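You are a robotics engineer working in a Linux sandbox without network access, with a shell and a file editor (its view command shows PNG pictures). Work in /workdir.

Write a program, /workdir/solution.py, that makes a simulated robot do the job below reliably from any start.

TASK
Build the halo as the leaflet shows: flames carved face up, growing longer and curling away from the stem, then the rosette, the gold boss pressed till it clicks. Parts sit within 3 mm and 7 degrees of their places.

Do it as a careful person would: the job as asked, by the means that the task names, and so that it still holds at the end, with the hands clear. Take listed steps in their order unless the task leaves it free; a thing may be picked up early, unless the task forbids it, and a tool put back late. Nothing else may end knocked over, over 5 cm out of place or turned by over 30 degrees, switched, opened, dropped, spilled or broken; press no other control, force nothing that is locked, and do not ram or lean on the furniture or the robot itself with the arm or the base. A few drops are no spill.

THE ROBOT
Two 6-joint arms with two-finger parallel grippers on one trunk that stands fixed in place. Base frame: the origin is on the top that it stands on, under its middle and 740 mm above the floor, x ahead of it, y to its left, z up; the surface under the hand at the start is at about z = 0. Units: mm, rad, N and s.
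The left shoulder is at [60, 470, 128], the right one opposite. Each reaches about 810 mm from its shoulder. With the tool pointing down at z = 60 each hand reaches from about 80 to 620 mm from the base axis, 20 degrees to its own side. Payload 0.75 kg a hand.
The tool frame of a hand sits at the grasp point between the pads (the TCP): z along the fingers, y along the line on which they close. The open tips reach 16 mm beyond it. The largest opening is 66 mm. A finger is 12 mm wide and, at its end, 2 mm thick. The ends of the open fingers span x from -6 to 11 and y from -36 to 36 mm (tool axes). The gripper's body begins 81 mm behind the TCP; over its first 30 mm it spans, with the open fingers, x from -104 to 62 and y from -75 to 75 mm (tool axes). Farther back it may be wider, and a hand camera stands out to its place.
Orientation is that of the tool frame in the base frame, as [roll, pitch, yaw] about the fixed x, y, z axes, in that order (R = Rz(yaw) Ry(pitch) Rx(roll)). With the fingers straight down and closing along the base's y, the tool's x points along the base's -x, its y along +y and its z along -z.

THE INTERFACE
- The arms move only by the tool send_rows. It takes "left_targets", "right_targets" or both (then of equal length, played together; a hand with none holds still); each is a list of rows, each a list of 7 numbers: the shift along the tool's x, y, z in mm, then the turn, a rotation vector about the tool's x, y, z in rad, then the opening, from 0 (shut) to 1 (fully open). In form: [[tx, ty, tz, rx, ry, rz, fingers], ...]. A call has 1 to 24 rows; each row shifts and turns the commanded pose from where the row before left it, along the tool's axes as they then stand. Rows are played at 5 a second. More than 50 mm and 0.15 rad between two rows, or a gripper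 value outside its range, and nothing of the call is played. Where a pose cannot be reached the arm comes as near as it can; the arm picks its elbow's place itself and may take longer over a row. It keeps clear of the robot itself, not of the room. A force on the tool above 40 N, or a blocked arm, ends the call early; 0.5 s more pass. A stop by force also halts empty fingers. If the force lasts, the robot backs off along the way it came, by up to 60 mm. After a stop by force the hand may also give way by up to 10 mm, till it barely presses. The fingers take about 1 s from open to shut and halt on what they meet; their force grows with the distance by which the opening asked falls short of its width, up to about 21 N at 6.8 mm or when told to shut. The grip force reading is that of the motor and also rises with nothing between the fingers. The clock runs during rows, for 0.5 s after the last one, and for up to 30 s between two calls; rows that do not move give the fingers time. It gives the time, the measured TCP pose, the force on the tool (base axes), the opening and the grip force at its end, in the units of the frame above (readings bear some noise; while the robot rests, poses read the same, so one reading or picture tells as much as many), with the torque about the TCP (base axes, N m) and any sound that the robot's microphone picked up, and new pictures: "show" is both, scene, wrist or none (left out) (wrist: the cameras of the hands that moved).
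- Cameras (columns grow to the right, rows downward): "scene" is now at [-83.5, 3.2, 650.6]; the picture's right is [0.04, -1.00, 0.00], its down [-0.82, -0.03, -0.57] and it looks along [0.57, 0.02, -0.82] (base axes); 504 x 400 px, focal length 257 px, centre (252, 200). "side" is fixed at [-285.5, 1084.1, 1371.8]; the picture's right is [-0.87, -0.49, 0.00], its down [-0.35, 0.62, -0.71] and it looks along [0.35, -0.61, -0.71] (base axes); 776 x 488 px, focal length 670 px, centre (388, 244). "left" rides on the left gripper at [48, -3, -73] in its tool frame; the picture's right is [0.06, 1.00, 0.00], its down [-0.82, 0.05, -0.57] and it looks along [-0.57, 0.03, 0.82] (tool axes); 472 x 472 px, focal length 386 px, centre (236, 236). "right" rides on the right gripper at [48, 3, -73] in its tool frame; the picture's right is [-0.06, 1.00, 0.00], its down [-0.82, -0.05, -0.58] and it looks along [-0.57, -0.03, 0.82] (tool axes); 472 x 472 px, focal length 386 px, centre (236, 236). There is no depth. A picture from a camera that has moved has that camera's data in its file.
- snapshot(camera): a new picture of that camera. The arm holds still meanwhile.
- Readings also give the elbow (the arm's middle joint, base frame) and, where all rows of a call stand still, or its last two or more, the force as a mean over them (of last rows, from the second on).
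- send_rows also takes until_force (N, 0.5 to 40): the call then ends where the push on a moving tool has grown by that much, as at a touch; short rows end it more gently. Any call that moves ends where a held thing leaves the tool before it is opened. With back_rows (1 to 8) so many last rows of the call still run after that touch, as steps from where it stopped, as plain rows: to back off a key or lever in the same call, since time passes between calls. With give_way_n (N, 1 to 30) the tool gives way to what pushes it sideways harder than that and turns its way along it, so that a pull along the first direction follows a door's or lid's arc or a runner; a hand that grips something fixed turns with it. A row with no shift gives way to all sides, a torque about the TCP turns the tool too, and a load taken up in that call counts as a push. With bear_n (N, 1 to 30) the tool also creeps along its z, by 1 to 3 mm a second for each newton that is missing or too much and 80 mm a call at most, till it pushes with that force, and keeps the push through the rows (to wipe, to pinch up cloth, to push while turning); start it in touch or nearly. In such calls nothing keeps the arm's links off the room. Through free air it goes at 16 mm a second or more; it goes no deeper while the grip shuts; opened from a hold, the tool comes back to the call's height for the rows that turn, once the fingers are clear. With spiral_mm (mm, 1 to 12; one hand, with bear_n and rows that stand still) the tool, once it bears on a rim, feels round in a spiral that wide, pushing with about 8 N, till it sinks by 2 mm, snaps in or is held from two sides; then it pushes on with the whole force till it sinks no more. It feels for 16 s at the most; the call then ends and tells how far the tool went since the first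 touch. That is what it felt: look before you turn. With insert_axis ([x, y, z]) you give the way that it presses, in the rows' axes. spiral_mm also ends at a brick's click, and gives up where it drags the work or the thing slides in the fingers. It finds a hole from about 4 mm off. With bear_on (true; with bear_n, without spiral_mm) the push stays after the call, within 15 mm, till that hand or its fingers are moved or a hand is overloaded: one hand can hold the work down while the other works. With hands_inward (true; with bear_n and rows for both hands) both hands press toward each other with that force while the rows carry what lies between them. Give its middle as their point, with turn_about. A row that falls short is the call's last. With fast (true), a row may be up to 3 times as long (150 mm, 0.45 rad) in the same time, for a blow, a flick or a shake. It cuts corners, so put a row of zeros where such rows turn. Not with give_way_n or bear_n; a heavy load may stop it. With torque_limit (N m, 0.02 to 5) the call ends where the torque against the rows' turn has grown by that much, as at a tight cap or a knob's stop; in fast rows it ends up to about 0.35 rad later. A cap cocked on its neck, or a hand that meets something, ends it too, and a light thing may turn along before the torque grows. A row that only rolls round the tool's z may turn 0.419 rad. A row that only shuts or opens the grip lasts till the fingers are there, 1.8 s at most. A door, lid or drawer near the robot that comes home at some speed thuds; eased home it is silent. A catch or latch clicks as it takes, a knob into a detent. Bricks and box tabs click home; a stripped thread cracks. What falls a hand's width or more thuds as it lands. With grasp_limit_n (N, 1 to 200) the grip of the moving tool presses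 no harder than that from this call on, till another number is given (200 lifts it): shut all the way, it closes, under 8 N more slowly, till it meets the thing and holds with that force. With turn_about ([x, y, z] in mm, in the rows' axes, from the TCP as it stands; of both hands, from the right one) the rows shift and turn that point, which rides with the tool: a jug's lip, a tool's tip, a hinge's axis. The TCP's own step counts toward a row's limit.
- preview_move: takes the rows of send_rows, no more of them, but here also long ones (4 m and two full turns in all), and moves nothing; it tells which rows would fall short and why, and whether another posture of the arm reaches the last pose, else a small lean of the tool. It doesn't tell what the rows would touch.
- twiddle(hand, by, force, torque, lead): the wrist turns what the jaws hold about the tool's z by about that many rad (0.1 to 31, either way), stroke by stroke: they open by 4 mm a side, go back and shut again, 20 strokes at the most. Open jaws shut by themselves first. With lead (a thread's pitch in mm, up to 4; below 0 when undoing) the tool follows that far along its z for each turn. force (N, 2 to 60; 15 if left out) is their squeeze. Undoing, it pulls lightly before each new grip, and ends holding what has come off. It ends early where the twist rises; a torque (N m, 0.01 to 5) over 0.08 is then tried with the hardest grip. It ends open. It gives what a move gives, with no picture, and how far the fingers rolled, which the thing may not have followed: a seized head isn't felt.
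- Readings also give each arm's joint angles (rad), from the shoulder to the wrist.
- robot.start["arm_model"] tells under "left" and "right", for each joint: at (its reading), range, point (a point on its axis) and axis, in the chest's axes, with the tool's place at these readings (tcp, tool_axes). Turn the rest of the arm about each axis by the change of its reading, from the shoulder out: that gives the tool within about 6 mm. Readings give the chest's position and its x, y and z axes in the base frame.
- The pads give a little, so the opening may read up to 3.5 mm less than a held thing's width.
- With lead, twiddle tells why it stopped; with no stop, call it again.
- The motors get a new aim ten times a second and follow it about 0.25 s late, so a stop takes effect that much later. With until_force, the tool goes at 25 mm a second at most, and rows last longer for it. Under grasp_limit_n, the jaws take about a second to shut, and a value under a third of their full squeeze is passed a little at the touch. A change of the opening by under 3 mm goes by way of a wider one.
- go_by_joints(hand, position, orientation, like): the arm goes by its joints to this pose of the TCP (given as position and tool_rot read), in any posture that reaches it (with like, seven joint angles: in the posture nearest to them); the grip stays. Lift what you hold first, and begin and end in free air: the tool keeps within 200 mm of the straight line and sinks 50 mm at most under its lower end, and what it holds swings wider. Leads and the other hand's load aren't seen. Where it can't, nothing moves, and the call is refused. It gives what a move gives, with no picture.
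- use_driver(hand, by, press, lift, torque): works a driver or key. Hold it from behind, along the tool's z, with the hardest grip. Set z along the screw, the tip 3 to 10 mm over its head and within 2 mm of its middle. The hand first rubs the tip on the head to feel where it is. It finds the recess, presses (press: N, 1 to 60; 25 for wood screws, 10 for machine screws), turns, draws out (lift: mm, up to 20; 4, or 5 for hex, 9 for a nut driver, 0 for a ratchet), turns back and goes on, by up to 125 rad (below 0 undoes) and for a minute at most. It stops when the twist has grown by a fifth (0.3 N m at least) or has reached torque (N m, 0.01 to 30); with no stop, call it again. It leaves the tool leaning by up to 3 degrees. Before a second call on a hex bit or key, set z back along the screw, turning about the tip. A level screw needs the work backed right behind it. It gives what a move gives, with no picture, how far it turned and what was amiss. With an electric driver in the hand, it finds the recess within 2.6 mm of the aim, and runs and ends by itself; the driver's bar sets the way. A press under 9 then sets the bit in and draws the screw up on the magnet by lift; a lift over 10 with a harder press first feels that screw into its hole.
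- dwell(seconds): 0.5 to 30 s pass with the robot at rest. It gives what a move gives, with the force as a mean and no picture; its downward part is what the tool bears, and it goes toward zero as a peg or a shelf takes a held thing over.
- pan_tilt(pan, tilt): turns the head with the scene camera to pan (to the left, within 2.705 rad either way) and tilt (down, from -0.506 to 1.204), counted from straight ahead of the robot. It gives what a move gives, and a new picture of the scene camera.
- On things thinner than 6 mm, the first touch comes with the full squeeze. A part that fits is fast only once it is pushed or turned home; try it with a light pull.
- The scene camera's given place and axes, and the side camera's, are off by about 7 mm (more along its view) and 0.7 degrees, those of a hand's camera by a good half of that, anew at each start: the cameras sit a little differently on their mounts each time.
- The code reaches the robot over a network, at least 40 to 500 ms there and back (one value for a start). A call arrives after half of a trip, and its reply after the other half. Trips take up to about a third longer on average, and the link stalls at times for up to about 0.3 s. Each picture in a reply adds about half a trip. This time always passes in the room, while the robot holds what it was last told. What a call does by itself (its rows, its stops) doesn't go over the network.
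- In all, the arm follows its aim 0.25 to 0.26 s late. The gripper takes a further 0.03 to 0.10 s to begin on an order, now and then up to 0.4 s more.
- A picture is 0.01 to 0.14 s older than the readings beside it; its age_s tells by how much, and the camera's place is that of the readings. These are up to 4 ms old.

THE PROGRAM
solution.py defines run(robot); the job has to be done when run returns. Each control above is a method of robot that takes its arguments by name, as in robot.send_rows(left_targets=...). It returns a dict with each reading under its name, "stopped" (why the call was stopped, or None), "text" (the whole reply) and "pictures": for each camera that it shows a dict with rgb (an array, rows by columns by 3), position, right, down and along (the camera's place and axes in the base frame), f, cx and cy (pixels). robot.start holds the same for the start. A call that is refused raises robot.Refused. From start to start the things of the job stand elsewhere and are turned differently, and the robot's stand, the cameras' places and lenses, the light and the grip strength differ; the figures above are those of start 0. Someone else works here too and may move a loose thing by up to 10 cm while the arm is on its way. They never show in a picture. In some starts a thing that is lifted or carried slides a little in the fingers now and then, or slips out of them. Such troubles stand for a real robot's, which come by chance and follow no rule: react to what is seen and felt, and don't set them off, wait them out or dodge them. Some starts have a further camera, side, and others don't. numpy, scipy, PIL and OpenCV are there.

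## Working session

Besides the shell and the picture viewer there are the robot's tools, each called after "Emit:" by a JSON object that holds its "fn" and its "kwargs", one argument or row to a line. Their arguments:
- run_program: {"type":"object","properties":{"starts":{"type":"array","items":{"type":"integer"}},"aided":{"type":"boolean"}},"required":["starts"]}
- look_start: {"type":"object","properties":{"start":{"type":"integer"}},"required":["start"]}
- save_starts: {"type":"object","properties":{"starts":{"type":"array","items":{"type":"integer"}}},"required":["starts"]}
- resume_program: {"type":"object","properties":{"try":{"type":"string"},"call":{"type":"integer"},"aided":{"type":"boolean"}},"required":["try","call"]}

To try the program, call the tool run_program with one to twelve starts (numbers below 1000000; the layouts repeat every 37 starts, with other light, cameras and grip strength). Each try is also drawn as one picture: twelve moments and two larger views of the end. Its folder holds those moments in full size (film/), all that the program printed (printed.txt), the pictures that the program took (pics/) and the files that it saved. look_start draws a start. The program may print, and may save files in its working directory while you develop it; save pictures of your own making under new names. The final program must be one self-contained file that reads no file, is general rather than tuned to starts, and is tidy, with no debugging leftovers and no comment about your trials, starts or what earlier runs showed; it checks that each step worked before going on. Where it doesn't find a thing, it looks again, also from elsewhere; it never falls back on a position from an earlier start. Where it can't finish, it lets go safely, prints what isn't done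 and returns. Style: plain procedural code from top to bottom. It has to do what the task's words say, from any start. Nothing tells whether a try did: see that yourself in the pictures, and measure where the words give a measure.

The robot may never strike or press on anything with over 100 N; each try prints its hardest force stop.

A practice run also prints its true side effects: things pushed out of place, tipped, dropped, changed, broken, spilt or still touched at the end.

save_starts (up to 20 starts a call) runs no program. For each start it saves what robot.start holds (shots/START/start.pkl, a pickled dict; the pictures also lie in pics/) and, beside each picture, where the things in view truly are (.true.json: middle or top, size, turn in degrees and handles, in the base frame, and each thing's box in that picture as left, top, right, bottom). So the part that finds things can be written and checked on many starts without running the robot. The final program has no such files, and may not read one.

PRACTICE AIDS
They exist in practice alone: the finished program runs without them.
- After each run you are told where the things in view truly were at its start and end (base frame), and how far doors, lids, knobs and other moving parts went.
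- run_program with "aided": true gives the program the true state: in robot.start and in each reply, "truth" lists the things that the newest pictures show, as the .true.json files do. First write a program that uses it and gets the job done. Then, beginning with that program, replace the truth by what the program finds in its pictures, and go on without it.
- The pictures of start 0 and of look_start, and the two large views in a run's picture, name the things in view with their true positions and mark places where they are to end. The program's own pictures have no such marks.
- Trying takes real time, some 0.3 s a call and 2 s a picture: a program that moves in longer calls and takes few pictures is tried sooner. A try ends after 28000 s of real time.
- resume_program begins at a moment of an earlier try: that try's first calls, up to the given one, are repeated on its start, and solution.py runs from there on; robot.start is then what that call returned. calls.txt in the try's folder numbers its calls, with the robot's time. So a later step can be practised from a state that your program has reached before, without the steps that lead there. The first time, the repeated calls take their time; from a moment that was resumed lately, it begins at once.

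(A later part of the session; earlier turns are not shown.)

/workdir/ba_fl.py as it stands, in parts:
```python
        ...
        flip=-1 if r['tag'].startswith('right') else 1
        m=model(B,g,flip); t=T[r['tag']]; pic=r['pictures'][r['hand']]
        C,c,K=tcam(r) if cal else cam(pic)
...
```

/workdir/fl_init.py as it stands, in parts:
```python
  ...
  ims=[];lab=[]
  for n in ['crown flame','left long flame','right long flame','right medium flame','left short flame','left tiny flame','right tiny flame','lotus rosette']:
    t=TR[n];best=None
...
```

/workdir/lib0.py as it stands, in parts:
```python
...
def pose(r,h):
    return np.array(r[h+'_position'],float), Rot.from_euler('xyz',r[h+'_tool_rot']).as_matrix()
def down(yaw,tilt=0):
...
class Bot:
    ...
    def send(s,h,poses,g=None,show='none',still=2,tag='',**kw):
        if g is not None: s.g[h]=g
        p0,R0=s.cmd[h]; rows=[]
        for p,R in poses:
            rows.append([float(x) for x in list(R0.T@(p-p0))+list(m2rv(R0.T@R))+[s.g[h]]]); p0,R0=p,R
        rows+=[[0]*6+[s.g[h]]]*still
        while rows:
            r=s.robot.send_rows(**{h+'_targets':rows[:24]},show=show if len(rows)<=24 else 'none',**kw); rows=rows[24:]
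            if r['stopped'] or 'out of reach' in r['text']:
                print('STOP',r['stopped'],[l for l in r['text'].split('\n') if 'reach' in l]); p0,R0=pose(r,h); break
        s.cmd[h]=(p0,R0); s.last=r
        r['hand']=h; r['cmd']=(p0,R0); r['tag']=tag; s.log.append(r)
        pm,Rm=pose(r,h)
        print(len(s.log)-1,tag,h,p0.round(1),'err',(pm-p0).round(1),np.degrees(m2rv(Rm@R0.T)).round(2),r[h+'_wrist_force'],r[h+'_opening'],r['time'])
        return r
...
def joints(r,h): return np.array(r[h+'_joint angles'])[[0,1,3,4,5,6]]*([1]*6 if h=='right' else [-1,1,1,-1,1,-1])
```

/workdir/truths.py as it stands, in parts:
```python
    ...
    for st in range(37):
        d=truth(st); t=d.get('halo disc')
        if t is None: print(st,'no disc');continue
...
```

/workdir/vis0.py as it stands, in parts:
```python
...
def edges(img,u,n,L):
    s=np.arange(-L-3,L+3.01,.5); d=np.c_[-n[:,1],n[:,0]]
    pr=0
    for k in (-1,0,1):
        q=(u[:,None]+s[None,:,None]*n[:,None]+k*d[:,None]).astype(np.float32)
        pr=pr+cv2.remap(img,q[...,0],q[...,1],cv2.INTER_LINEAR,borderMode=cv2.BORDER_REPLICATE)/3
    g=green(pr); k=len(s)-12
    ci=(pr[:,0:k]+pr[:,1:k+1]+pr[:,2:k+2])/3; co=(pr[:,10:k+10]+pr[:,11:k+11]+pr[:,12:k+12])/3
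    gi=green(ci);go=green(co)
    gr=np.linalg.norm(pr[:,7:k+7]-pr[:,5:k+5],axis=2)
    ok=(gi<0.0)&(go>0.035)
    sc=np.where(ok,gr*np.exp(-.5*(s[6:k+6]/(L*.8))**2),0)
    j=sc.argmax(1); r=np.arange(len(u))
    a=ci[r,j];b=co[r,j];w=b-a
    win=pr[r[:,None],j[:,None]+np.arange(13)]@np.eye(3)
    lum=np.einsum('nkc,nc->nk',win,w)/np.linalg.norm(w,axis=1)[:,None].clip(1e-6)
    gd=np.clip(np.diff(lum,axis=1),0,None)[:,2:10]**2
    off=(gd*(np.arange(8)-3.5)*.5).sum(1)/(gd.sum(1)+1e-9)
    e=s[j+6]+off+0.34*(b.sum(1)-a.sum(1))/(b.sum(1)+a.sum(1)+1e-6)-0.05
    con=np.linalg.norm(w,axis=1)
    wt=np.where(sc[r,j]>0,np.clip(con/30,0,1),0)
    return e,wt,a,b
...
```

```bash
cd /workdir; python3 - <<'E'
import pickle,numpy as np,cv2
FL=pickle.load(open('flames.pkl','rb'))
for s,(B,g) in FL.items():
    P=cv2.approxPolyDP(B.astype(np.float32),0.2,False)[:,0]
    print(f"    '{s}': {[tuple(round(float(v),1) for v in p) for p in P]},")
E
cat > lib1.py <<'E'
import numpy as np, cv2, pickle, os
from scipy.optimize import least_squares
from scipy.spatial.transform import Rotation
np.set_printoptions(precision=2,suppress=True,linewidth=170)
HANDS=('left','right')
SHOULDER={'left':np.array([60.,470,128]),'right':np.array([60.,-470,128])}
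Q_LOW=np.array([-3.05,-1.815,0.30,-1.5,0.15,-3.054]);Q_HIGH=np.array([3.05,1.2217,3.1,1.5,2.199,3.054])
S={}
def turn(v):
    a=np.sqrt(v[0]**2+v[1]**2+v[2]**2)
    if a<1e-12: return np.eye(3)
    K=np.array([[0,-v[2],v[1]],[v[2],0,-v[0]],[-v[1],v[0],0]])/a
    return np.eye(3)+np.sin(a)*K+(1-np.cos(a))*K@K
def rotvec(R): return Rotation.from_matrix(R[:3,:3]).as_rotvec()
def frame(p=(0,0,0),R=np.eye(3)):
    T=np.eye(4);T[:3,:3]=R;T[:3,3]=p;return T
def shift(x,y,z): return frame((x,y,z))
def rx(a): return frame(R=turn((a,0,0)))
def ry(a): return frame(R=turn((0,a,0)))
def rz(a): return frame(R=turn((0,0,a)))
inv=np.linalg.inv
def apply(T,P): return np.asarray(P,float)@T[:3,:3].T+T[:3,3]
def wrap(a): return (a+np.pi)%(2*np.pi)-np.pi
def heading(T): return np.arctan2(T[1,0],T[0,0])
def flat(x,y,a,z=0.): return shift(x,y,z)@rz(a)
def gap(A,B): return np.r_[A[:3,3]-B[:3,3],rotvec(A[:3,:3]@B[:3,:3].T)]
def show6(e): return np.r_[e[:3],np.degrees(e[3:])].round(2)
DOWN=frame(R=np.diag([-1.,1,-1]))
def forward(h,q):
    return frame(SHOULDER[h])@rz(q[0])@ry(q[1]+0.1974)@shift(0,0,305.9)@ry(q[2]-0.1974)@shift(0,0,300)@rz(q[3])@ry(q[4])@rz(q[5])@shift(0,0,199.7)
def inverse(h,T):
    w=T[:3,3]-199.7*T[:3,2]-SHOULDER[h]
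    az=np.arctan2(w[1],w[0]); r=np.hypot(w[0],w[1]); a,b=305.9,300.
    e=np.arccos(np.clip((w@w-a*a-b*b)/(2*a*b),-1,1))
    up=np.arctan2(r,w[2])-np.arctan2(b*np.sin(e),a+b*np.cos(e))
    M=(rz(az)@ry(up+e)).T@T
    return np.array([az,up-0.1974,e+0.1974,np.arctan2(M[1,2],M[0,2]),np.arccos(np.clip(M[2,2],-1,1)),np.arctan2(M[2,1],-M[2,0])])
def read_pose(r,h): return frame(r[h+'_position'],Rotation.from_euler('xyz',r[h+'_tool_rot']).as_matrix())
def cam_pose(pic): return frame(pic['position'],np.array([pic['right'],pic['down'],pic['along']]).T)
def true_tool(h,q): return forward(h,q+S[h]['cal'][:6])
def mount(h,cal=None):
    c=S[h]['cal'] if cal is None else cal
    return S[h]['mount']@frame(c[6:9],turn(c[9:12]))
def joints_for(h,T): return inverse(h,T)-S[h]['cal'][:6]
def margin(h,T):
    q=joints_for(h,T); return min((q-Q_LOW).min(),(Q_HIGH-q).min())
def begin(robot):
    S['robot']=robot;S['log']=[];S['reply']=robot.start
    for h in HANDS:
        T=read_pose(robot.start,h)
        S[h]=dict(aim=inverse(h,T),q=inverse(h,T),grip=1.,cal=np.zeros(12),mount=inv(T)@cam_pose(robot.start['pictures'][h]),seen=[])
def send(h,qs,grip=None,still=2,look=False,tag='',quiet=False,**kw):
    A=S[h]
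    if grip is not None: A['grip']=float(grip)
    T0=forward(h,A['aim']);rows=[]
    for q in qs:
        T=forward(h,q);D=inv(T0)@T;T0=T
        rows.append([float(x) for x in np.r_[D[:3,3],rotvec(D),A['grip']]])
    rows+=[[0.]*6+[A['grip']]]*still
    if len(qs): A['aim']=np.array(qs[-1])
    while rows:
        r=S['robot'].send_rows(**{h+'_targets':rows[:24]},show='wrist' if look and len(rows)<=24 else 'none',**kw);rows=rows[24:]
        A['q']=inverse(h,read_pose(r,h))
        if r['stopped'] or 'out of reach' in r['text']:
            print('STOP',r['stopped'],[l for l in r['text'].split('\n') if 'reach' in l]);A['aim']=A['q'].copy();break
    if h in r.get('pictures',{}): A['q']=inverse(h,cam_pose(r['pictures'][h])@inv(A['mount']))
    S['reply']=r;r['hand']=h;r['aim']=A['aim'].copy();r['q']=A['q'].copy();r['tag']=tag;r['cal']=A['cal'].copy();S['log'].append(r)
    if not quiet: print(len(S['log'])-1,tag,h,true_tool(h,A['q'])[:3,3].round(1),'dq',((A['q']-A['aim'])*1000).round(1),r[h+'_wrist_force'],r[h+'_opening'],r[h+'_grip_force'],r.get('sound',''))
    return r
def path(h,q0,q1,step=35.):
    A,B=forward(h,q0),forward(h,q1)
    def lean(T,q): return rotvec(T@rz(q[0]-q[5])@DOWN)
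    la,lb=lean(A,q0),lean(B,q1)
    def pose(f):
        p=A[:3,3]+(B[:3,3]-A[:3,3])*f
        az=lambda T,q:wrap(q[0]-np.arctan2(*(T[:2,3]-SHOULDER[h][:2])[::-1]))
        a=np.arctan2(*(p-SHOULDER[h])[1::-1])+az(A,q0)*(1-f)+az(B,q1)*f
        return frame(p,turn(la+(lb-la)*f))@DOWN@rz(q0[5]+(q1[5]-q0[5])*f-a)
    n=max(1,int(np.ceil(np.linalg.norm(B[:3,3]-A[:3,3])/step)))
    while True:
        Ts=[A]+[pose((i+1)/n) for i in range(n)]
        if max(np.linalg.norm(gap(a,b)[3:]) for a,b in zip(Ts,Ts[1:]))<0.14: break
        n+=1+n//6
    return [inverse(h,T) for T in Ts[1:]]
def go(h,T,step=35.,**kw):
    return send(h,path(h,S[h]['aim'],joints_for(h,T),step),**kw)
def tool(h): return true_tool(h,S[h]['q'])
def view(h):
    pic=S['reply']['pictures'][h]
    return dict(h=h,img=pic['rgb'].astype(np.float32),K=(pic['f'],pic['cx']-.5,pic['cy']-.5),q=S[h]['q'].copy(),opening=S['reply'][h+'_opening'])
def camera(v): return true_tool(v['h'],v['q'])@mount(v['h'])
def look_pose(c,yaw,dist,tilt,ray=-0.55):
    R=rz(yaw)@DOWN@ry(tilt)
    return frame(np.array(c,float)-apply(R,np.array([ray,0,np.sqrt(1-ray*ray)])*dist+[48,0,-73]),R[:3,:3])
# ---- models
def prism(poly,top,step=1.2,low=0.):
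    poly=np.asarray(poly,float);top=np.broadcast_to(top,len(poly)).astype(float)
    area=np.sign(cv2.contourArea(poly.astype(np.float32),True))
    P=[];D=[]
    for i in range(len(poly)):
        j=(i+1)%len(poly);a,b=np.r_[poly[i],top[i]],np.r_[poly[j],top[j]];L=np.linalg.norm(b-a);n=max(1,int(round(L/step)));t=(b-a)/L
        for f in (np.arange(n)+.5)/n:
            p=a+(b-a)*f;P+=[p,[p[0],p[1],low]];D+=[t,[t[0],t[1],0]]
        u=poly[i]-poly[i-1]
        if area*(u[0]*t[1]-u[1]*t[0])>0.3*np.linalg.norm(u):
            for z in np.arange(low+step,top[i]-step/2,step): P.append([*poly[i],z]);D.append([0,0,1])
    return dict(low=np.c_[poly,np.full(len(poly),low)],top=np.c_[poly,top],P=np.array(P),D=np.array(D,float))
def disc_outline():
    pts=[]
    for k in range(-4,5): pts+=list(apply(rz(k*np.pi/5),[(65,-21.12,0),(65,-6.02,0),(50.98,-9.55,0),(50.98,9.55,0),(65,6.02,0)])[:,:2])
    stem=[(-65,21.12),(-65.1,16.83),(-71.33,15.54),(-95.06,10.97),(-117,11)]
    return pts+stem+[(x,-y) for x,y in stem[:0:-1]]
FLB={s:cv2.approxPolyDP(B.astype(np.float32),0.2,False)[:,0].astype(float) for s,(B,g) in pickle.load(open('/workdir/flames.pkl','rb')).items()} if 'FLB' not in globals() else FLB
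def flame_model(size,side):
    B=np.array(FLB[size]);pl=np.r_[[[0,16],[0,5.68],[-14.15,9.2],[-14.15,-9.2],[0,-5.68],[0,-16]],B]
    return prism(pl*[1,side],np.r_[14.8,[16]*4,14.8,[13.6]*len(B)],1.0)
DISC=prism(disc_outline(),15.2,1.5)
SLOT={'crown flame':0}
MODEL={'crown flame':flame_model('crown',1),'halo disc':DISC}
for k,size in enumerate(('long','medium','short','tiny'),1):
    for side,word in ((1,'left'),(-1,'right')):
        MODEL[f'{word} {size} flame']=flame_model(size,side);SLOT[f'{word} {size} flame']=side*k
def project(K,X): return X[...,:2]/np.maximum(X[...,2:],5)*K[0]+[K[1],K[2]]
def paint(M,m,T,K,ss=1):
    a,b=[np.round(np.clip((project(K,apply(T,m[k]))+.5)*ss-.5,-9000,9000)*16).astype(np.int32) for k in ('low','top')]
    cv2.fillPoly(M,[a],1,shift=4);cv2.fillPoly(M,[b],1,shift=4)
    for quad in np.stack([a,np.roll(a,-1,0),np.roll(b,-1,0),b],1): cv2.fillConvexPoly(M,quad,1,shift=4)
    return M
def blank(v,ss=1): return np.zeros((v['img'].shape[0]*ss,v['img'].shape[1]*ss),np.uint8)
def at(M,u,ss=1,out=0):
    i=np.round((u+.5)*ss-.5).astype(int)
    ok=(i[...,0]>=0)&(i[...,1]>=0)&(i[...,0]<M.shape[1])&(i[...,1]<M.shape[0])
    return np.where(ok,M[np.clip(i[...,1],0,M.shape[0]-1),np.clip(i[...,0],0,M.shape[1]-1)],out)
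def finger_mask(v,grow=13):
    M=blank(v);o=v['opening']/2
    for sd in (-1,1):
        ring=lambda s:np.array([[8.5+.19*s,sd*o,16-s],[8.5+.19*s,sd*(o+2+.47*s),16-s],[-1.5-.37*s,sd*(o+2+.47*s),16-s],[-1.5-.37*s,sd*o,16-s]])
        paint(M,dict(low=ring(0),top=ring(70)+[0,sd*6,0]),inv(mount(v['h'])),v['K'])
    return cv2.dilate(M,np.ones((grow,grow)))
def silhouette(v,m,T):
    K=v['K'];X=apply(T,m['P']);u=project(K,X);d=project(K,X+0.1*m['D']@T[:3,:3].T)-u
    ln=np.linalg.norm(d,axis=1);n=np.c_[d[:,1],-d[:,0]]/(ln[:,None]+1e-12)
    M=paint(blank(v,2),m,T,K,2);a=at(M,u+n,2,1);b=at(M,u-n,2,1)
    n=np.where((a>b)[:,None],-n,n)
    ok=(a!=b)&(at(M,u+3*n,2,1)==0)&(at(M,u-2.5*n,2,0)==1)&(ln*X[:,2]>0.03*K[0])&(X[:,2]>5)
    ok&=(u>4).all(1)&(u<np.array(v['img'].shape[1::-1])-5).all(1)
    return m['P'][ok],u[ok],n[ok]
def green(c): return (c[...,1]-c[...,0])/(c[...,1]+c[...,0]+12)
def edges(img,u,n,L):
    s=np.arange(-L-3,L+3.01,.5); d=np.c_[-n[:,1],n[:,0]]
    pr=0
    for k in (-1,0,1):
        q=(u[:,None]+s[None,:,None]*n[:,None]+k*d[:,None]).astype(np.float32)
        pr=pr+cv2.remap(img,q[...,0],q[...,1],cv2.INTER_LINEAR,borderMode=cv2.BORDER_REPLICATE)/3
    k=len(s)-12
    ci=(pr[:,0:k]+pr[:,1:k+1]+pr[:,2:k+2])/3; co=(pr[:,10:k+10]+pr[:,11:k+11]+pr[:,12:k+12])/3
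    gr=np.linalg.norm(pr[:,7:k+7]-pr[:,5:k+5],axis=2)
    sc=np.where((green(ci)<0)&(green(co)>0.035),gr*np.exp(-.5*(s[6:k+6]/(L*.8))**2),0)
    j=sc.argmax(1); r=np.arange(len(u))
    a=ci[r,j];b=co[r,j];w=b-a;con=np.linalg.norm(w,axis=1)
    lum=np.einsum('nkc,nc->nk',pr[r[:,None],j[:,None]+np.arange(13)],w)
    gd=np.clip(np.diff(lum,axis=1),0,None)[:,2:10]**2
    off=(gd*(np.arange(8)-3.5)*.5).sum(1)/(gd.sum(1)+1e-9)
    e=s[j+6]+off+0.34*(b.sum(1)-a.sum(1))/(b.sum(1)+a.sum(1)+1e-6)-0.05
    return e,np.where(sc[r,j]>0,np.clip(con/30,0,1),0)
def fit(v,m,T0,sigma,hide,reach=(8,5,3,2,2),T=None):
    """T: object in camera; sigma and the result's information are in the object's own axes."""
    K=v['K'];T=T0.copy() if T is None else T;prior=np.diag(1/np.array(sigma,float)**2)
    for L in reach:
        P,u,n=silhouette(v,m,T);ok=at(hide,u)==0;P,u,n=P[ok],u[ok],n[ok]
        if len(P)<12: return None
        e,w=edges(v['img'],u,n,L);q=u+e[:,None]*n
        for it in range(4):
            X=apply(T,P);r=((q-project(K,X))*n).sum(1)
            g=np.c_[n,-(n*X[:,:2]).sum(1)/X[:,2]]*K[0]/X[:,2:]@T[:3,:3]
            J=np.c_[g,np.cross(P,g)];W=4*w/(1+(r/(max(L/4,.4)/(1+it/2)+.15))**2)**2
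            H=J.T@(J*W[:,None]);d=np.linalg.solve(H+prior,J.T@(W*r)-prior@gap(inv(T0)@T,np.eye(4)))
            T=T@frame(d[:3],turn(d[3:]))
    good=(w>0)&(abs(r)<1)
    return dict(T=T,H=H,n=int(good.sum()),share=good.mean(),q=q,w=w,r=r,nrm=n,u=u)
def coarse(v,m,T,hide,rng=40,angles=(0,),scales=(1,)):
    s=np.clip(-green(cv2.GaussianBlur(v['img'],(0,0),1))/0.04+0.3,-1,1).astype(np.float32); s[hide>0]=0
    sp=cv2.copyMakeBorder(s,rng,rng,rng,rng,cv2.BORDER_CONSTANT,value=0);best=(-9,T);c=m['top'].mean(0)
    for a in angles:
      for sc in scales:
        T1=frame(apply(T,c)*(sc-1))@T@frame(c)@rz(a)@frame(-c)
        M=paint(blank(v),m,T1,v['K']);k=np.ones((15,15))
        W=(M-cv2.erode(M,k)).astype(np.float32)-(cv2.dilate(M,k)-M)
        _,val,_,loc=cv2.minMaxLoc(cv2.matchTemplate(sp,W,cv2.TM_CCORR)/(abs(W).sum()+1))
        if val>best[0]: best=(val,shift(*((np.array(loc)-rng)/v['K'][0]*apply(T1,c)[2]),0)@T1)
    return best
def draw(v,fs,name,sc=2):
    o=cv2.resize(v['img'].astype(np.uint8),None,fx=sc,fy=sc,interpolation=cv2.INTER_CUBIC)
    for f in fs:
      if f:
        for q,w,r,n in zip(f['q'],f['w'],f['r'],f['nrm']):
            p=(q-r*n+.5)*sc-.5
            cv2.circle(o,(int(round(p[0])),int(round(p[1]))),1,(0,255,255) if w>0 and abs(r)<.6 else (255,0,255),-1)
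    cv2.imwrite(name,o[...,::-1])
CAL_SIGMA=np.r_[.03,.02,.02,.06,.03,.03,3,3,4,[.007]*3]
def note(v,f,key):
    cov=inv(f['H']+1e-6*np.eye(6))*4+np.diag(np.r_[[.25]*3,[.0015]*3]**2)
    S[v['h']]['seen'].append((v['q'],f['T'],np.linalg.cholesky(inv(cov)).T,key))
def calibrate(h):
    A=S[h];keys=sorted({s[3] for s in A['seen']});x0=list(A['cal'])
    for k in keys:
        q,T,_,_=[s for s in A['seen'] if s[3]==k][-1];W=true_tool(h,q)@mount(h)@T;x0+=[W[0,3],W[1,3],heading(W)]
    def res(x):
        M=mount(h,x);out=[x[:12]/CAL_SIGMA]
        for q,T,L,k in A['seen']:
            i=12+3*keys.index(k);e=L@gap(inv(forward(h,q+x[:6])@M@T)@flat(*x[i:i+3]),np.eye(4))
            out.append(e/(1+e@e/16)**.25)
        return np.concatenate(out)
    s=least_squares(res,x0,x_scale=np.r_[CAL_SIGMA,[3,3,.03]*len(keys)],max_nfev=12);A['cal']=s.x[:12]
    return s
def save(name='state.pkl'):
    pickle.dump(S['log'],open('log.pkl','wb'));pickle.dump({k:v for k,v in S.items() if k not in('robot','log','reply')},open(name,'wb'))
def truth(n):
    for r in [S['robot'].start]+S['log']:
        for t in r.get('truth',[]): S.setdefault('truth',{})[t['name']]=t
    t=S['truth'][n];a=np.radians(t['yaw'])
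    if n=='halo disc': return flat(*t['centre'][:2],a+np.pi/2)@shift(26,0,0)
    if n not in MODEL: return flat(*t['centre'][:2],a)
    P=MODEL[n]['low'];return flat(*t['centre'][:2],a)@frame(-(P.min(0)+P.max(0))/2)
E
cat > test1.py <<'E'
from lib1 import *
import lib0,time
log=pickle.load(open('runs/005_start24/log.pkl','rb'))
class R: start=pickle.load(open('shots/24/start.pkl','rb'))
begin(R);S['log']=log
D=truth('halo disc')
for h in HANDS:
  for i,r in enumerate(log):
    if r['hand']!=h or r['tag']!='disc': continue
    S['reply']=r;S[h]['q']=inverse(h,cam_pose(r['pictures'][h])@inv(S[h]['mount']));v=view(h);hide=finger_mask(v,25);t0=time.time()
    sc,T=coarse(v,DISC,inv(camera(v))@D,hide,60,np.radians([-6,-3,0,3,6]),(.94,1,1.06))
    f=fit(v,DISC,T,[30]*3+[.1]*3,hide,(14,10,6,4,3,2,2));pre=show6(gap(camera(v)@f['T'],D));note(v,f,0);t1=time.time();s=calibrate(h)
    print(h,i,round(sc,2),f['n'],round(f['share'],2),pre,show6(gap(camera(v)@f['T'],D)),round(t1-t0,2),round(time.time()-t1,2))
  print(S[h]['cal'][:6]*1000,S[h]['cal'][6:9],np.degrees(S[h]['cal'][9:]),s.fun[12:].std(), 'cam in tool',mount(h)[:3,3], S[h]['mount'][:3,3])
  print(np.sqrt(np.diag(inv(s.jac.T@s.jac)))[:12]*np.r_[[1000]*6,1,1,1,[57]*3])
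v['img']=v['img']*(1+hide[...,None]*.5);draw(v,[f],'v/a.png',1)
print(len(path('right',np.array([.1,.2,1.2,0,1.5,-2.9]),np.array([1.1,.7,.8,0.2,1.3,2.9]))),path('right',np.array([.1,.2,1.2,0,1.5,-2.9]),np.array([1.1,.7,.8,0.2,1.3,2.9]))[::8],path('right',np.array([.1,.2,1.2,0,1.5,-2.9]),np.array([1.1,.7,.8,0.2,1.3,2.9]))[-1])
E
python3 test1.py
```

```text
    'crown': [(0.0, -18.1), (16.3, -20.6), (20.5, -20.8), (24.7, -20.2), (26.5, -17.0), (32.8, -16.7), (39.6, -15.0), (51.4, -10.3), (53.6, -8.2), (77.3, -2.8), (80.4, -1.7), (79.7, -0.3), (77.9, 0.5), (71.7, 2.3), (53.9, 6.5), (52.0, 8.7), (40.7, 13.5), (33.0, 15.5), (27.9, 16.0), (25.0, 19.4), (21.3, 19.9), (17.0, 19.8), (0.0, 17.8)],
    'long': [(0.0, -17.5), (7.1, -19.6), (13.6, -21.1), (15.4, -21.2), (16.9, -18.4), (23.7, -20.1), (29.0, -20.6), (39.2, -20.6), (40.7, -19.4), (48.7, -21.0), (58.9, -24.2), (61.4, -24.1), (67.3, -26.0), (67.0, -24.4), (50.4, -10.5), (47.6, -7.0), (35.8, 5.1), (32.1, 8.2), (27.7, 11.1), (26.3, 14.3), (25.0, 15.4), (20.9, 17.4), (16.3, 18.4), (6.1, 17.8), (3.8, 18.7), (0.0, 17.7)],
    'medium': [(0.0, -17.5), (5.8, -19.6), (11.3, -21.1), (12.5, -21.1), (13.7, -18.3), (18.2, -19.6), (22.1, -20.1), (31.8, -19.8), (33.3, -18.5), (39.2, -19.3), (45.6, -21.2), (54.6, -22.4), (54.9, -21.9), (54.8, -21.0), (48.2, -15.4), (41.1, -8.7), (29.6, 5.5), (26.5, 8.6), (22.9, 11.1), (21.7, 14.5), (20.4, 15.5), (17.7, 17.2), (13.7, 18.4), (7.1, 17.7), (1.7, 18.4), (0.0, 17.2)],
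    'short': [(0.0, -18.2), (5.2, -20.1), (9.0, -21.3), (10.1, -21.3), (11.0, -18.5), (16.0, -19.9), (20.6, -19.8), (25.8, -18.9), (26.9, -17.4), (32.0, -17.7), (37.1, -18.8), (40.9, -18.2), (44.3, -19.1), (44.2, -17.2), (33.6, -7.1), (31.1, -3.1), (22.3, 8.7), (18.5, 11.9), (17.2, 15.8), (13.4, 18.2), (10.7, 18.7), (7.1, 18.2), (1.7, 18.7), (0.0, 17.8)],
    'tiny': [(0.0, -18.1), (5.5, -20.6), (7.5, -21.0), (8.0, -18.7), (14.3, -19.2), (19.1, -17.4), (20.1, -15.9), (24.4, -15.7), (28.7, -16.0), (30.2, -15.0), (32.9, -15.0), (33.1, -13.5), (25.0, -5.0), (16.5, 9.6), (13.8, 12.3), (13.0, 15.9), (10.6, 18.1), (8.2, 18.9), (2.9, 17.9), (1.9, 18.8), (0.0, 17.7)],
left 123 0.5 322 0.9 [ 2.16 -5.53 -0.01  1.21 -5.38 -5.18] [-18.13  -8.57  -0.01  -0.    -0.01  -2.29] 0.37 0.1
left 124 0.65 362 0.73 [-20.93  -6.73   0.19  -0.05   0.28  -2.54] [-19.41  -7.63   0.    -0.04   0.01  -2.36] 0.4 0.24
left 125 0.69 467 0.82 [-21.44  -7.1   -0.52   0.25  -0.02  -2.29] [-18.9  -10.43  -0.15  -0.04  -0.02  -1.79] 0.35 0.18
left 126 0.45 338 0.76 [-19.4  -10.66  -0.36  -0.06   0.24  -1.89] [-18.57  -9.73   0.03  -0.05   0.06  -1.37] 0.33 0.22
left 127 0.45 338 0.8 [-18.67  -9.58   0.07   0.01  -0.03  -1.37] [-18.68  -9.52   0.06  -0.    -0.01  -1.45] 0.36 0.27
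left 128 0.59 440 0.85 [-18.7   -9.49   0.1   -0.08  -0.1   -1.46] [-18.68  -9.5    0.07  -0.05  -0.05  -1.51] 0.34 0.26
left 129 0.51 367 0.82 [-18.47  -9.7   -0.18  -0.07  -0.01  -1.5 ] [-18.48  -9.64  -0.14  -0.06  -0.02  -1.45] 0.33 0.32
left 130 0.51 369 0.77 [-18.65  -9.37   0.16  -0.09   0.    -1.42] [-18.53  -9.41   0.12  -0.06  -0.01  -1.33] 0.4 0.45
left 131 0.55 400 0.81 [-18.33  -9.8   -0.13   0.17   0.01  -1.33] [-18.4   -9.71  -0.11   0.14   0.01  -1.3 ] 0.33 0.34
left 132 0.42 353 0.84 [-18.31  -9.4   -0.     0.07   0.03  -1.39] [-18.44  -9.36   0.03   0.04   0.    -1.42] 0.33 0.4
left 133 0.5 366 0.82 [-18.47  -9.44   0.09   0.04  -0.11  -1.34] [-18.49  -9.47   0.07   0.03  -0.1   -1.35] 0.34 0.43
[  0.01  -4.87  -2.32 -92.09  19.48 -28.16] [-3.   -1.37  0.57] [ 0.27 -0.26 -0.24] 0.33997834756249407 cam in tool [ 48.81  -5.98 -70.67] [ 48.21  -2.93 -71.93]
[30.    1.56  1.96  0.71  1.22  7.61  0.39  0.24  0.34  0.05  0.23  0.32]
right 0 0.6 364 0.93 [-4.09  5.42 -0.24 -0.03 -3.08  1.73] [-16.31   3.98  -0.01   0.    -0.01   0.22] 0.35 0.12
right 1 0.55 333 0.92 [-13.88   2.41   0.02   0.07  -0.03   0.18] [-13.27   5.17   0.04  -0.01  -0.    -0.3 ] 0.36 0.13
right 2 0.56 392 0.84 [-14.34   4.11  -0.5    0.55  -0.02  -0.02] [-13.31   3.79   0.03  -0.01   0.12   0.95] 0.39 0.17
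right 3 0.61 452 0.83 [-13.15   3.9   -0.19  -0.21   0.17   0.93] [-13.16   4.23  -0.11  -0.1    0.05   0.98] 0.35 0.22
right 4 0.63 422 0.85 [-13.3    4.47   0.21  -0.06  -0.04   1.  ] [-13.11   4.66   0.13  -0.05  -0.04   1.02] 0.39 0.21
right 5 0.47 312 0.79 [-13.     4.49   0.05   0.01  -0.01   1.01] [-13.02   4.51   0.04   0.01  -0.01   1.  ] 0.42 0.42
right 6 0.55 360 0.87 [-13.24   4.52   0.08   0.07  -0.06   0.99] [-13.19   4.55   0.05   0.06  -0.06   1.  ] 0.46 0.47
right 7 0.48 369 0.88 [-13.22   4.6    0.04   0.07  -0.24   0.95] [-13.22   4.67   0.04   0.04  -0.19   0.97] 0.35 0.37
right 8 0.48 395 0.88 [-13.32   4.64   0.1   -0.15  -0.11   1.07] [-13.35   4.72   0.06  -0.1   -0.08   1.11] 0.33 0.39
right 9 0.58 366 0.83 [-12.72   4.57   0.11   0.1   -0.1    1.01] [-12.85   4.45   0.07   0.08  -0.09   1.04] 0.42 0.47
right 10 0.56 372 0.93 [-13.49   4.56  -0.29  -0.04   0.02   1.13] [-13.35   4.38  -0.19  -0.03  -0.     1.1 ] 0.33 0.5
right 11 0.63 345 0.86 [-13.1    4.29   0.17  -0.    -0.04   1.08] [-13.1    4.32   0.15  -0.01  -0.04   1.06] 0.33 0.56
[-0.02 -5.73 -1.03 50.39 25.39 -8.45] [-3.29  1.34  1.61] [0.14 0.18 0.16] 0.42251794263374465 cam in tool [ 47.    -1.09 -72.19] [ 48.82   2.31 -72.73]
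[30.    1.47  1.98  0.67  1.18  7.55  0.38  0.22  0.29  0.05  0.23  0.32]
40 [array([ 0.13,  0.19,  1.23,  0.  ,  1.49, -2.75]), array([ 0.36,  0.14,  1.37,  0.04,  1.43, -1.59]), array([ 0.59,  0.17,  1.4 ,  0.08,  1.37, -0.44]), array([0.8 , 0.28, 1.32, 0.13, 1.3 , 0.71]), array([0.97, 0.46, 1.13, 0.17, 1.27, 1.87])] [1.1 0.7 0.8 0.2 1.3 2.9]
```

```bash
cd /workdir; cat > test2.py <<'E'
from lib1 import *
import lib0
log=pickle.load(open('runs/005_start24/log.pkl','rb'))
for h in HANDS:
    M=np.array([gap(inv(read_pose(r,h))@cam_pose(r['pictures'][h]),ry(-.61)@rz(np.pi/2)) for r in log if r['hand']==h and h in r.get('pictures',{})])*np.r_[1,1,1,1000,1000,1000]
    print(h,M.mean(0),M.std(0))
    D=np.array([inverse(h,read_pose(r,h))-lib0.joints(r,h) for r in log if r['hand']==h])*1000
    print(D.mean(0),D.std(0))
h='left'
for r in log[10:22]: print(r['left_position'],r['left_tool_rot'],r['left_joint angles'],r['chest position'] if 'chest position' in r else '')
print(log[20]['text'])
print({k:v for k,v in log[20]['pictures']['right'].items() if k!='rgb'})
E
python3 test2.py
```

```text
left [ 47.78  -2.91 -71.91   0.1   -2.76 -59.87] [0.52 0.51 0.21 0.82 0.92 0.57]
[ 0.01 -1.57  1.57  0.14 -0.51 -0.9 ] [0.88 0.97 1.09 1.33 0.97 1.74]
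right [ 48.3    3.28 -72.82   0.35  -2.06  59.74] [0.62 0.52 0.24 0.83 0.73 0.6 ]
[-0.26 -1.69  2.04 -0.02 -1.04  0.59] [0.63 1.14 1.57 1.01 1.46 0.99]
[394.9, 470.9, 202.5] [-3.14, -0.012, 3.141] [-0.003, -0.068, 0.0, 1.737, 0.002, 1.487, -0.003] [-0.1, -0.2, 127.9]
[394.9, 471.0, 202.5] [-3.14, -0.012, 3.141] [-0.003, -0.068, 0.0, 1.737, 0.002, 1.487, -0.003] [-0.1, -0.2, 127.9]
[394.9, 471.0, 202.5] [-3.14, -0.012, 3.141] [-0.003, -0.068, 0.0, 1.737, 0.002, 1.487, -0.003] [-0.1, -0.2, 127.9]
[394.9, 471.0, 202.5] [-3.14, -0.012, 3.141] [-0.003, -0.068, 0.0, 1.737, 0.002, 1.487, -0.003] [-0.1, -0.2, 127.9]
[394.9, 471.0, 202.5] [-3.14, -0.012, 3.141] [-0.003, -0.068, 0.0, 1.737, 0.002, 1.487, -0.003] [-0.1, -0.2, 127.9]
[394.9, 471.0, 202.5] [-3.14, -0.012, 3.141] [-0.003, -0.068, 0.0, 1.737, 0.002, 1.487, -0.003] [-0.1, -0.2, 127.9]
[394.9, 471.0, 202.5] [-3.14, -0.012, 3.141] [-0.003, -0.068, 0.0, 1.737, 0.002, 1.487, -0.003] [-0.1, -0.2, 127.9]
[394.9, 471.0, 202.5] [-3.14, -0.012, 3.141] [-0.003, -0.068, 0.0, 1.737, 0.002, 1.487, -0.003] [-0.1, -0.2, 127.9]
[394.9, 471.0, 202.5] [-3.14, -0.012, 3.141] [-0.003, -0.068, 0.0, 1.737, 0.002, 1.487, -0.003] [-0.1, -0.2, 127.9]
[394.9, 471.0, 202.5] [-3.14, -0.012, 3.141] [-0.003, -0.068, 0.0, 1.737, 0.002, 1.487, -0.003] [-0.1, -0.2, 127.9]
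[394.9, 471.0, 202.6] [-3.14, -0.012, 3.141] [-0.003, -0.068, 0.0, 1.737, 0.002, 1.487, -0.003] [-0.1, -0.2, 127.9]
[394.9, 471.0, 202.6] [-3.14, -0.012, 3.141] [-0.003, -0.068, 0.0, 1.737, 0.002, 1.487, -0.003] [-0.1, -0.2, 127.9]
time: 54.6
left_position: [394.9, 471.0, 202.6]
left_tool_rot: [-3.14, -0.012, 3.141]
left_wrist_force: [0.7, -0.2, -0.1]
left_torque: [0.01, 0.01, 0.02]
left_opening: 66.0
left_grip_force: 0.0
left_joint angles: [-0.003, -0.068, 0.0, 1.737, 0.002, 1.487, -0.003]
left_elbow: [99.1, 469.8, 432.3]
right_position: [250.4, -14.2, 91.5]
right_tool_rot: [-3.126, -0.208, -1.96]
right_wrist_force: [-3.4, -7.3, 0.5]
right_torque: [-0.07, 0.0, -0.02]
right_opening: 65.8
right_grip_force: 0.0
right_joint angles: [1.182, 0.689, 0.0, 0.997, -0.016, 1.663, -0.003]
right_elbow: [150.8, -250.0, 323.1]
right joints allow a turn about the tool's z of: [2.967, -2.967]
chest position: [-0.1, -0.2, 127.9]
chest axes: [[1.0, 0.0, 0.0], [0.0, 1.0, 0.0], [0.0, 0.0, 1.0]]
head pan, tilt: [-0.07, 1.122]
{'position': array([233.7, -42.9, 172.5]), 'right': array([-0.9 ,  0.43, -0.03]), 'down': array([0.38, 0.83, 0.39]), 'along': array([ 0.19,  0.35, -0.92]), 'f': 386.5, 'cx': 236.0, 'cy': 236.0, 'age_s': 0.069}
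```

```bash
cd /workdir; python3 - <<'E'
s=open('lib1.py').read()
s=s.replace("Q_LOW=np.array([-3.05,-1.815,0.30,-1.5,0.15,-3.054]);Q_HIGH=np.array([3.05,1.2217,3.1,1.5,2.199,3.054])","Q_LOW=np.array([-3.05,-1.815,0.30,-1.5,0.15,-2.96]);Q_HIGH=np.array([3.05,1.2217,3.1,1.5,2.199,2.96])")
s=s.replace("**kw);rows=rows[24:]","**kw);rows=rows[24:];S['calls']=S.get('calls',0)+1")
s=s.replace("def save(name='state.pkl'):","def save(name=None):\n    name=name or 'state%d.pkl'%S['calls'];print('saved',name)")
s=s.replace("FLB={s:cv2.approxPolyDP(B.astype(np.float32),0.2,False)[:,0].astype(float) for s,(B,g) in pickle.load(open('/workdir/flames.pkl','rb')).items()} if 'FLB' not in globals() else FLB\n","""FLB={
    'crown': [(0.0, -17.9), (16.3, -20.2), (20.5, -20.4), (24.8, -19.8), (27.0, -16.6), (32.9, -16.1), (40.1, -14.2), (51.7, -9.5), (53.7, -7.4), (77.5, -1.7), (80.2, -0.6), (80.2, 0.6), (77.5, 1.7), (53.7, 7.4), (51.7, 9.5), (40.1, 14.2), (32.9, 16.1), (27.0, 16.6), (24.8, 19.8), (20.5, 20.4), (16.3, 20.2), (0.0, 17.9)],
    'long': [(0.0, -17.5), (7.1, -19.6), (13.6, -21.1), (15.4, -21.2), (16.9, -18.4), (23.7, -20.1), (29.0, -20.6), (39.2, -20.6), (40.7, -19.4), (48.7, -21.0), (58.9, -24.2), (61.4, -24.1), (67.3, -26.0), (67.0, -24.4), (50.4, -10.5), (47.6, -7.0), (35.8, 5.1), (32.1, 8.2), (27.7, 11.1), (26.3, 14.3), (25.0, 15.4), (20.9, 17.4), (16.3, 18.4), (6.1, 17.8), (3.8, 18.7), (0.0, 17.7)],
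    'medium': [(0.0, -17.5), (5.8, -19.6), (11.3, -21.1), (12.5, -21.1), (13.7, -18.3), (18.2, -19.6), (22.1, -20.1), (31.8, -19.8), (33.3, -18.5), (39.2, -19.3), (45.6, -21.2), (54.6, -22.4), (54.9, -21.9), (54.8, -21.0), (48.2, -15.4), (41.1, -8.7), (29.6, 5.5), (26.5, 8.6), (22.9, 11.1), (21.7, 14.5), (20.4, 15.5), (17.7, 17.2), (13.7, 18.4), (7.1, 17.7), (1.7, 18.4), (0.0, 17.2)],
    'short': [(0.0, -18.2), (5.2, -20.1), (9.0, -21.3), (10.1, -21.3), (11.0, -18.5), (16.0, -19.9), (20.6, -19.8), (25.8, -18.9), (26.9, -17.4), (32.0, -17.7), (37.1, -18.8), (40.9, -18.2), (44.3, -19.1), (44.2, -17.2), (33.6, -7.1), (31.1, -3.1), (22.3, 8.7), (18.5, 11.9), (17.2, 15.8), (13.4, 18.2), (10.7, 18.7), (7.1, 18.2), (1.7, 18.7), (0.0, 17.8)],
    'tiny': [(0.0, -18.1), (5.5, -20.6), (7.5, -21.0), (8.0, -18.7), (14.3, -19.2), (19.1, -17.4), (20.1, -15.9), (24.4, -15.7), (28.7, -16.0), (30.2, -15.0), (32.9, -15.0), (33.1, -13.5), (25.0, -5.0), (16.5, 9.6), (13.8, 12.3), (13.0, 15.9), (10.6, 18.1), (8.2, 18.9), (2.9, 17.9), (1.9, 18.8), (0.0, 17.7)]}
""")
s+='''
TIP=shift(3.5,0,16)
def grasp_frame(n,opt,gx=10,z=3.):
    side=np.sign(SLOT[n]);return shift(gx,-1.2*side,z)@rz(np.pi*opt)@DOWN@inv(TIP)
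def settle(h,T,tol=1.,tries=3,**kw):
    for i in range(tries):
        e=gap(T,tool(h))
        if np.linalg.norm(e[:3])<tol and np.linalg.norm(e[3:])<tol*.01: break
        send(h,[S[h]['aim']+joints_for(h,T)-S[h]['q']],still=2,tag='settle',**kw)
def sight(h,n,W,wide=True,key=None,hide=None):
    v=view(h);hide=finger_mask(v) if hide is None else hide;T=inv(camera(v))@W;m=MODEL[n]
    if wide:
        sc,T=coarse(v,m,T,cv2.dilate(hide,np.ones((13,13))),60,np.radians([-6,-3,0,3,6]),(.94,1,1.06) if n=='halo disc' else (1,))
        f=fit(v,m,T,[30]*3+[.1]*3 if n=='halo disc' else [10,10,.7,.006,.006,.1],hide,(14,10,6,4,3,2,2) if n=='halo disc' else (8,5,3,2,2))
    else: f=fit(v,m,T,[3,3,.5,.004,.004,.05],hide,(10,6,4,3,2,2))
    if key is not None: note(v,f,key);calibrate(h)
    draw(v,[f],'f%03d.png'%(len(S['log'])-1))
    W1=camera(v)@f['T'];print('  sight',n,f['n'],round(f['share'],2),show6(gap(inv(W)@W1,np.eye(4))))
    return W1
def level(W): return flat(W[0,3],W[1,3],heading(W))
def azimuth(h,p): return np.arctan2(p[1]-SHOULDER[h][1],p[0]-SHOULDER[h][0])
'''
open('lib1.py','w').write(s)
E
cat > exp3.py <<'E'
def run(robot):
    begin(robot);h='right';print(os.path.exists('/workdir/lib1.py'),os.getcwd())
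    D=truth('halo disc');n='crown flame'
    go('left',shift(330,430,230)@DOWN)
    for yaw,dist,tilt in [(0,230,0.3),(1,200,-.15),(2.4,200,0.3),(-0.7,180,0.2),(-2.4,200,0)]:
        go(h,look_pose(D[:3,3]+[0,0,12],azimuth(h,D[:3,3])+yaw,dist,tilt,-.45),look=True,still=4,tag='disc')
        D=level(sight(h,'halo disc',D,key=0))
    print(S[h]['cal'])
    F=truth(n);G=grasp_frame(n,0)
    print('margin',margin(h,F@G))
    go(h,shift(0,0,110)@F@G,look=True,still=4,tag='over');F=level(sight(h,n,F))
    go(h,shift(0,0,30)@F@G,look=True,still=4,tag='over',grip=56/66);F=level(sight(h,n,F,False))
    go(h,F@G,step=10,still=3,tag='down');settle(h,F@G,1.5)
    print('err',show6(gap(tool(h),F@G)))
    send(h,[],grip=0,still=5,tag='shut',look=True);Fh=inv(tool(h))@F
    go(h,shift(0,0,35)@F@G,look=True,still=4,tag='lift')
    v=view(h);f=fit(v,MODEL[n],inv(mount(h))@inv(G),[3,3,2,.05,.05,.08],finger_mask(v),(12,8,5,3,2,2));draw(v,[f],'f%03d.png'%(len(S['log'])-1))
    print('in hand',f['n'],f['share'],show6(gap(G@mount(h)@f['T'],np.eye(4))),show6(gap(inv(Fh)@mount(h)@f['T'],np.eye(4))),show6(np.sqrt(np.diag(inv(f['H'])))))
    S['hold']=mount(h)@f['T'];S['D']=D
    slot=D@rz(-3*np.pi/5)@shift(65,0,0);print('margin',margin(h,slot@inv(S['hold'])))
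    go(h,shift(0,0,50)@slot@shift(20,0,0)@inv(S['hold']),still=2,tag='carry')
    go(h,slot@shift(20,0,21)@inv(S['hold']),look=True,still=4,tag='look')
    v=view(h);hide=finger_mask(v)
    f=fit(v,MODEL[n],inv(mount(h))@S['hold'],[3,3,2,.05,.05,.08],hide|cv2.dilate(paint(blank(v),DISC,inv(camera(v))@D,v['K']),np.ones((11,11))),(8,5,3,2,2))
    print('in hand',f['n'],f['share'],show6(gap(inv(S['hold'])@mount(h)@f['T'],np.eye(4))))
    S['D']=sight(h,'halo disc',D,False,hide=hide|cv2.dilate(paint(blank(v),MODEL[n],f['T'],v['K']),np.ones((11,11))))
    save()
    T=slot@shift(0,0,24)@inv(S['hold']);q=joints_for(h,T);rng=np.random.default_rng(0)
    go(h,T,still=3,look=True,tag='hover')
    for back,rows in (([15,-30,25,15,15,15],3),([15,-30,-25,15,15,15],3),([15,-30,25,15,15,15],8),([30,-50,-40,30,30,30],1)):
        back=np.array(back)/1000
        for k in range(5):
            t=q+rng.normal(0,.0015,6)
            send(h,[t+back]*3+[t+back*(1-(i+1)/rows) for i in range(rows)],still=3,look=True,tag='rep')
    save()
E
cat lib1.py exp3.py > solution.py
```

```text
(no output)
```

Emit:
{"fn": "run_program", "kwargs": {
  "starts": [24],
  "aided": true
}}

```text
start 24: the program crashed; ended at 63 s after 19 calls; force stops 0; side effects: halo crown is still touched; picture: runs/006_start24/film.png
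truly, at the start (base frame, mm): halo disc middle [230.0, -18.0, 19.0], turned -52.0 degrees; crown flame middle [264.0, -248.0, 8.0], turned -145.0 degrees; left long flame middle [179.0, 311.0, 8.0], turned -88.0 degrees; right long flame middle [434.0, -301.0, 8.0], turned -78.0 degrees; left medium flame middle [370.0, 272.0, 8.0], turned -138.0 degrees; right medium flame middle [183.0, 173.0, 8.0], turned -24.0 degrees; left short flame middle [338.0, -360.0, 8.0], turned 126.0 degrees; right short flame middle [278.0, 296.0, 8.0], turned -149.0 degrees; left tiny flame middle [401.0, 91.0, 8.0], turned 60.0 degrees; right tiny flame middle [453.0, -149.0, 8.0], turned 11.0 degrees; lotus rosette middle [432.0, -51.0, 7.0], turned 134.0 degrees; gold boss middle [302.0, 144.0, 9.0], turned -9.0 degrees; lantern roof middle [365.0, 545.0, 32.0], turned -90.0 degrees; bud finial middle [240.0, 450.0, 21.0], turned -90.0 degrees; battery candle middle [240.0, 650.0, 31.0], turned -90.0 degrees; lantern leaflet middle [618.0, 790.0, 133.0], turned -90.0 degrees
truly, at the end (base frame, mm): halo disc middle [230.0, -18.0, 19.0], turned -52.0 degrees; crown flame middle [294.0, -114.0, 32.0], turned -66.0 degrees; left long flame middle [179.0, 311.0, 8.0], turned -88.0 degrees; right long flame middle [434.0, -301.0, 8.0], turned -78.0 degrees; left medium flame middle [370.0, 272.0, 8.0], turned -138.0 degrees; right medium flame middle [183.0, 173.0, 8.0], turned -24.0 degrees; left short flame middle [338.0, -360.0, 8.0], turned 126.0 degrees; right short flame middle [278.0, 296.0, 8.0], turned -149.0 degrees; left tiny flame middle [401.0, 91.0, 8.0], turned 60.0 degrees; right tiny flame middle [453.0, -149.0, 8.0], turned 11.0 degrees; lotus rosette middle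 [432.0, -51.0, 7.0], turned 134.0 degrees; gold boss middle [302.0, 144.0, 9.0], turned -9.0 degrees; bud finial middle [240.0, 450.0, 21.0], turned -90.0 degrees; lantern roof middle [365.0, 545.0, 32.0], turned -90.0 degrees; battery candle middle [240.0, 650.0, 31.0], turned -90.0 degrees; halo leaflet middle [602.0, 73.0, 133.0], turned -90.0 degrees
.31  0.1   0.   -0.01 -0.05  0.14]
5 disc right [223.   36.6 112.4] dq [ -0.1  -3.3  23.3 -14.6  -3.5  -3.7] [-4.3, -16.0, -2.1] 65.8 0.0 
  sight halo disc 452 0.89 [ 0.08  0.09  0.05 -0.05  0.01 -0.01]
[-0.   -0.01  0.    0.05  0.02 -0.   -3.13  1.54  1.61  0.    0.    0.  ]
margin 0.026509205762466514
6 over right [ 279.8 -237.6  126.2] dq [  6.4   7.8   1.3 -13.2   1.8  12.7] [4.6, 6.1, 1.0] 65.8 0.1 
  sight crown flame 239 0.93 [ 5.34 -9.24 -0.25  0.25  0.58  0.62]
7 over right [ 273.8 -235.6   52.6] dq [ -7.4 -10.2  -1.5 -14.2   7.5   4.1] [1.0, 0.7, 4.8] 56.1 0.1 
  sight crown flame 210 0.82 [ 0.11  0.12 -0.35  0.1   0.21 -0.01]
8 down right [ 274.7 -233.4   22.6] dq [ -5.7  -7.6  -5.2 -12.8   3.3   4.3] [0.6, 1.4, 3.7] 56.1 0.1 
9 settle right [ 271.9 -232.5   18.1] dq [ -5.6  -2.2  -8.8 -20.4   2.4   9.2] [1.3, 0.0, 3.8] 56.1 0.1 
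10 settle right [ 269.8 -231.5   17.6] dq [ -5.8   3.6 -10.7 -12.2   0.8   4.7] [2.6, 2.8, 0.8] 56.1 0.0 
11 settle right [ 269.4 -232.7   17.3] dq [ -4.2   9.4 -11.1 -11.2   2.    5. ] [5.3, 4.8, -1.0] 55.8 0.1 
err [-1.   -0.08 -1.75 -0.25  0.28  0.04]
12 shut right [ 267.5 -235.2   17.3] dq [ -2.9   1.3   0.2 -15.5  -0.5  10.8] [4.0, 3.4, 0.7] 38.4 33.1 
13 lift right [ 267.8 -238.    46.2] dq [-1.8 12.7 15.7 -7.  -5.5 -0.7] [-0.5, 1.1, -6.7] 38.4 33.7 
in hand 146 0.7156862745098039 [-3.81 -0.49  1.86 -0.12  0.95 -0.  ] [ 0.15  0.01  0.06  0.11  0.57 -0.06] [0.04 0.05 0.1  0.23 0.11 0.03]
margin 0.644080393956223
14 carry right [276.1 -96.4  65.4] dq [ -4.    0.7   6.5 -11.7   0.2  -6.1] [-4.8, -9.9, -0.5] 38.3 32.5 
15 look right [277.5 -95.2  40.2] dq [ -5.   -4.5   1.1 -13.5   2.2   3.9] [1.6, 1.1, 4.3] 38.3 32.6 
in hand 159 0.7681159420289855 [-0.48 -1.12 -0.63 -0.03 -1.77  3.37]
Traceback (most recent call last):
  File "solution.py", line 277, in run
    S['D']=sight(h,'halo disc',D,False,hide=hide|cv2.dilate(paint(blank(v),MODEL[n],f['T'],v['K']),np.ones((11,11))))
           ~~~~~^^^^^^^^^^^^^^^^^^^^^^^^^^^^^^^^^^^^^^^^^^^^^^^^^^^^^^^^^^^^^^^^^^^^^^^^^^^^^^^^^^^^^^^^^^^^^^^^^^^^^
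  File "solution.py", line 248, in sight
    W1=camera(v)@f['T'];print('  sight',n,f['n'],round(f['share'],2),show6(gap(inv(W)@W1,np.eye(4))))
                 ~^^^^^
TypeError: 'NoneType' object is not subscriptable
```

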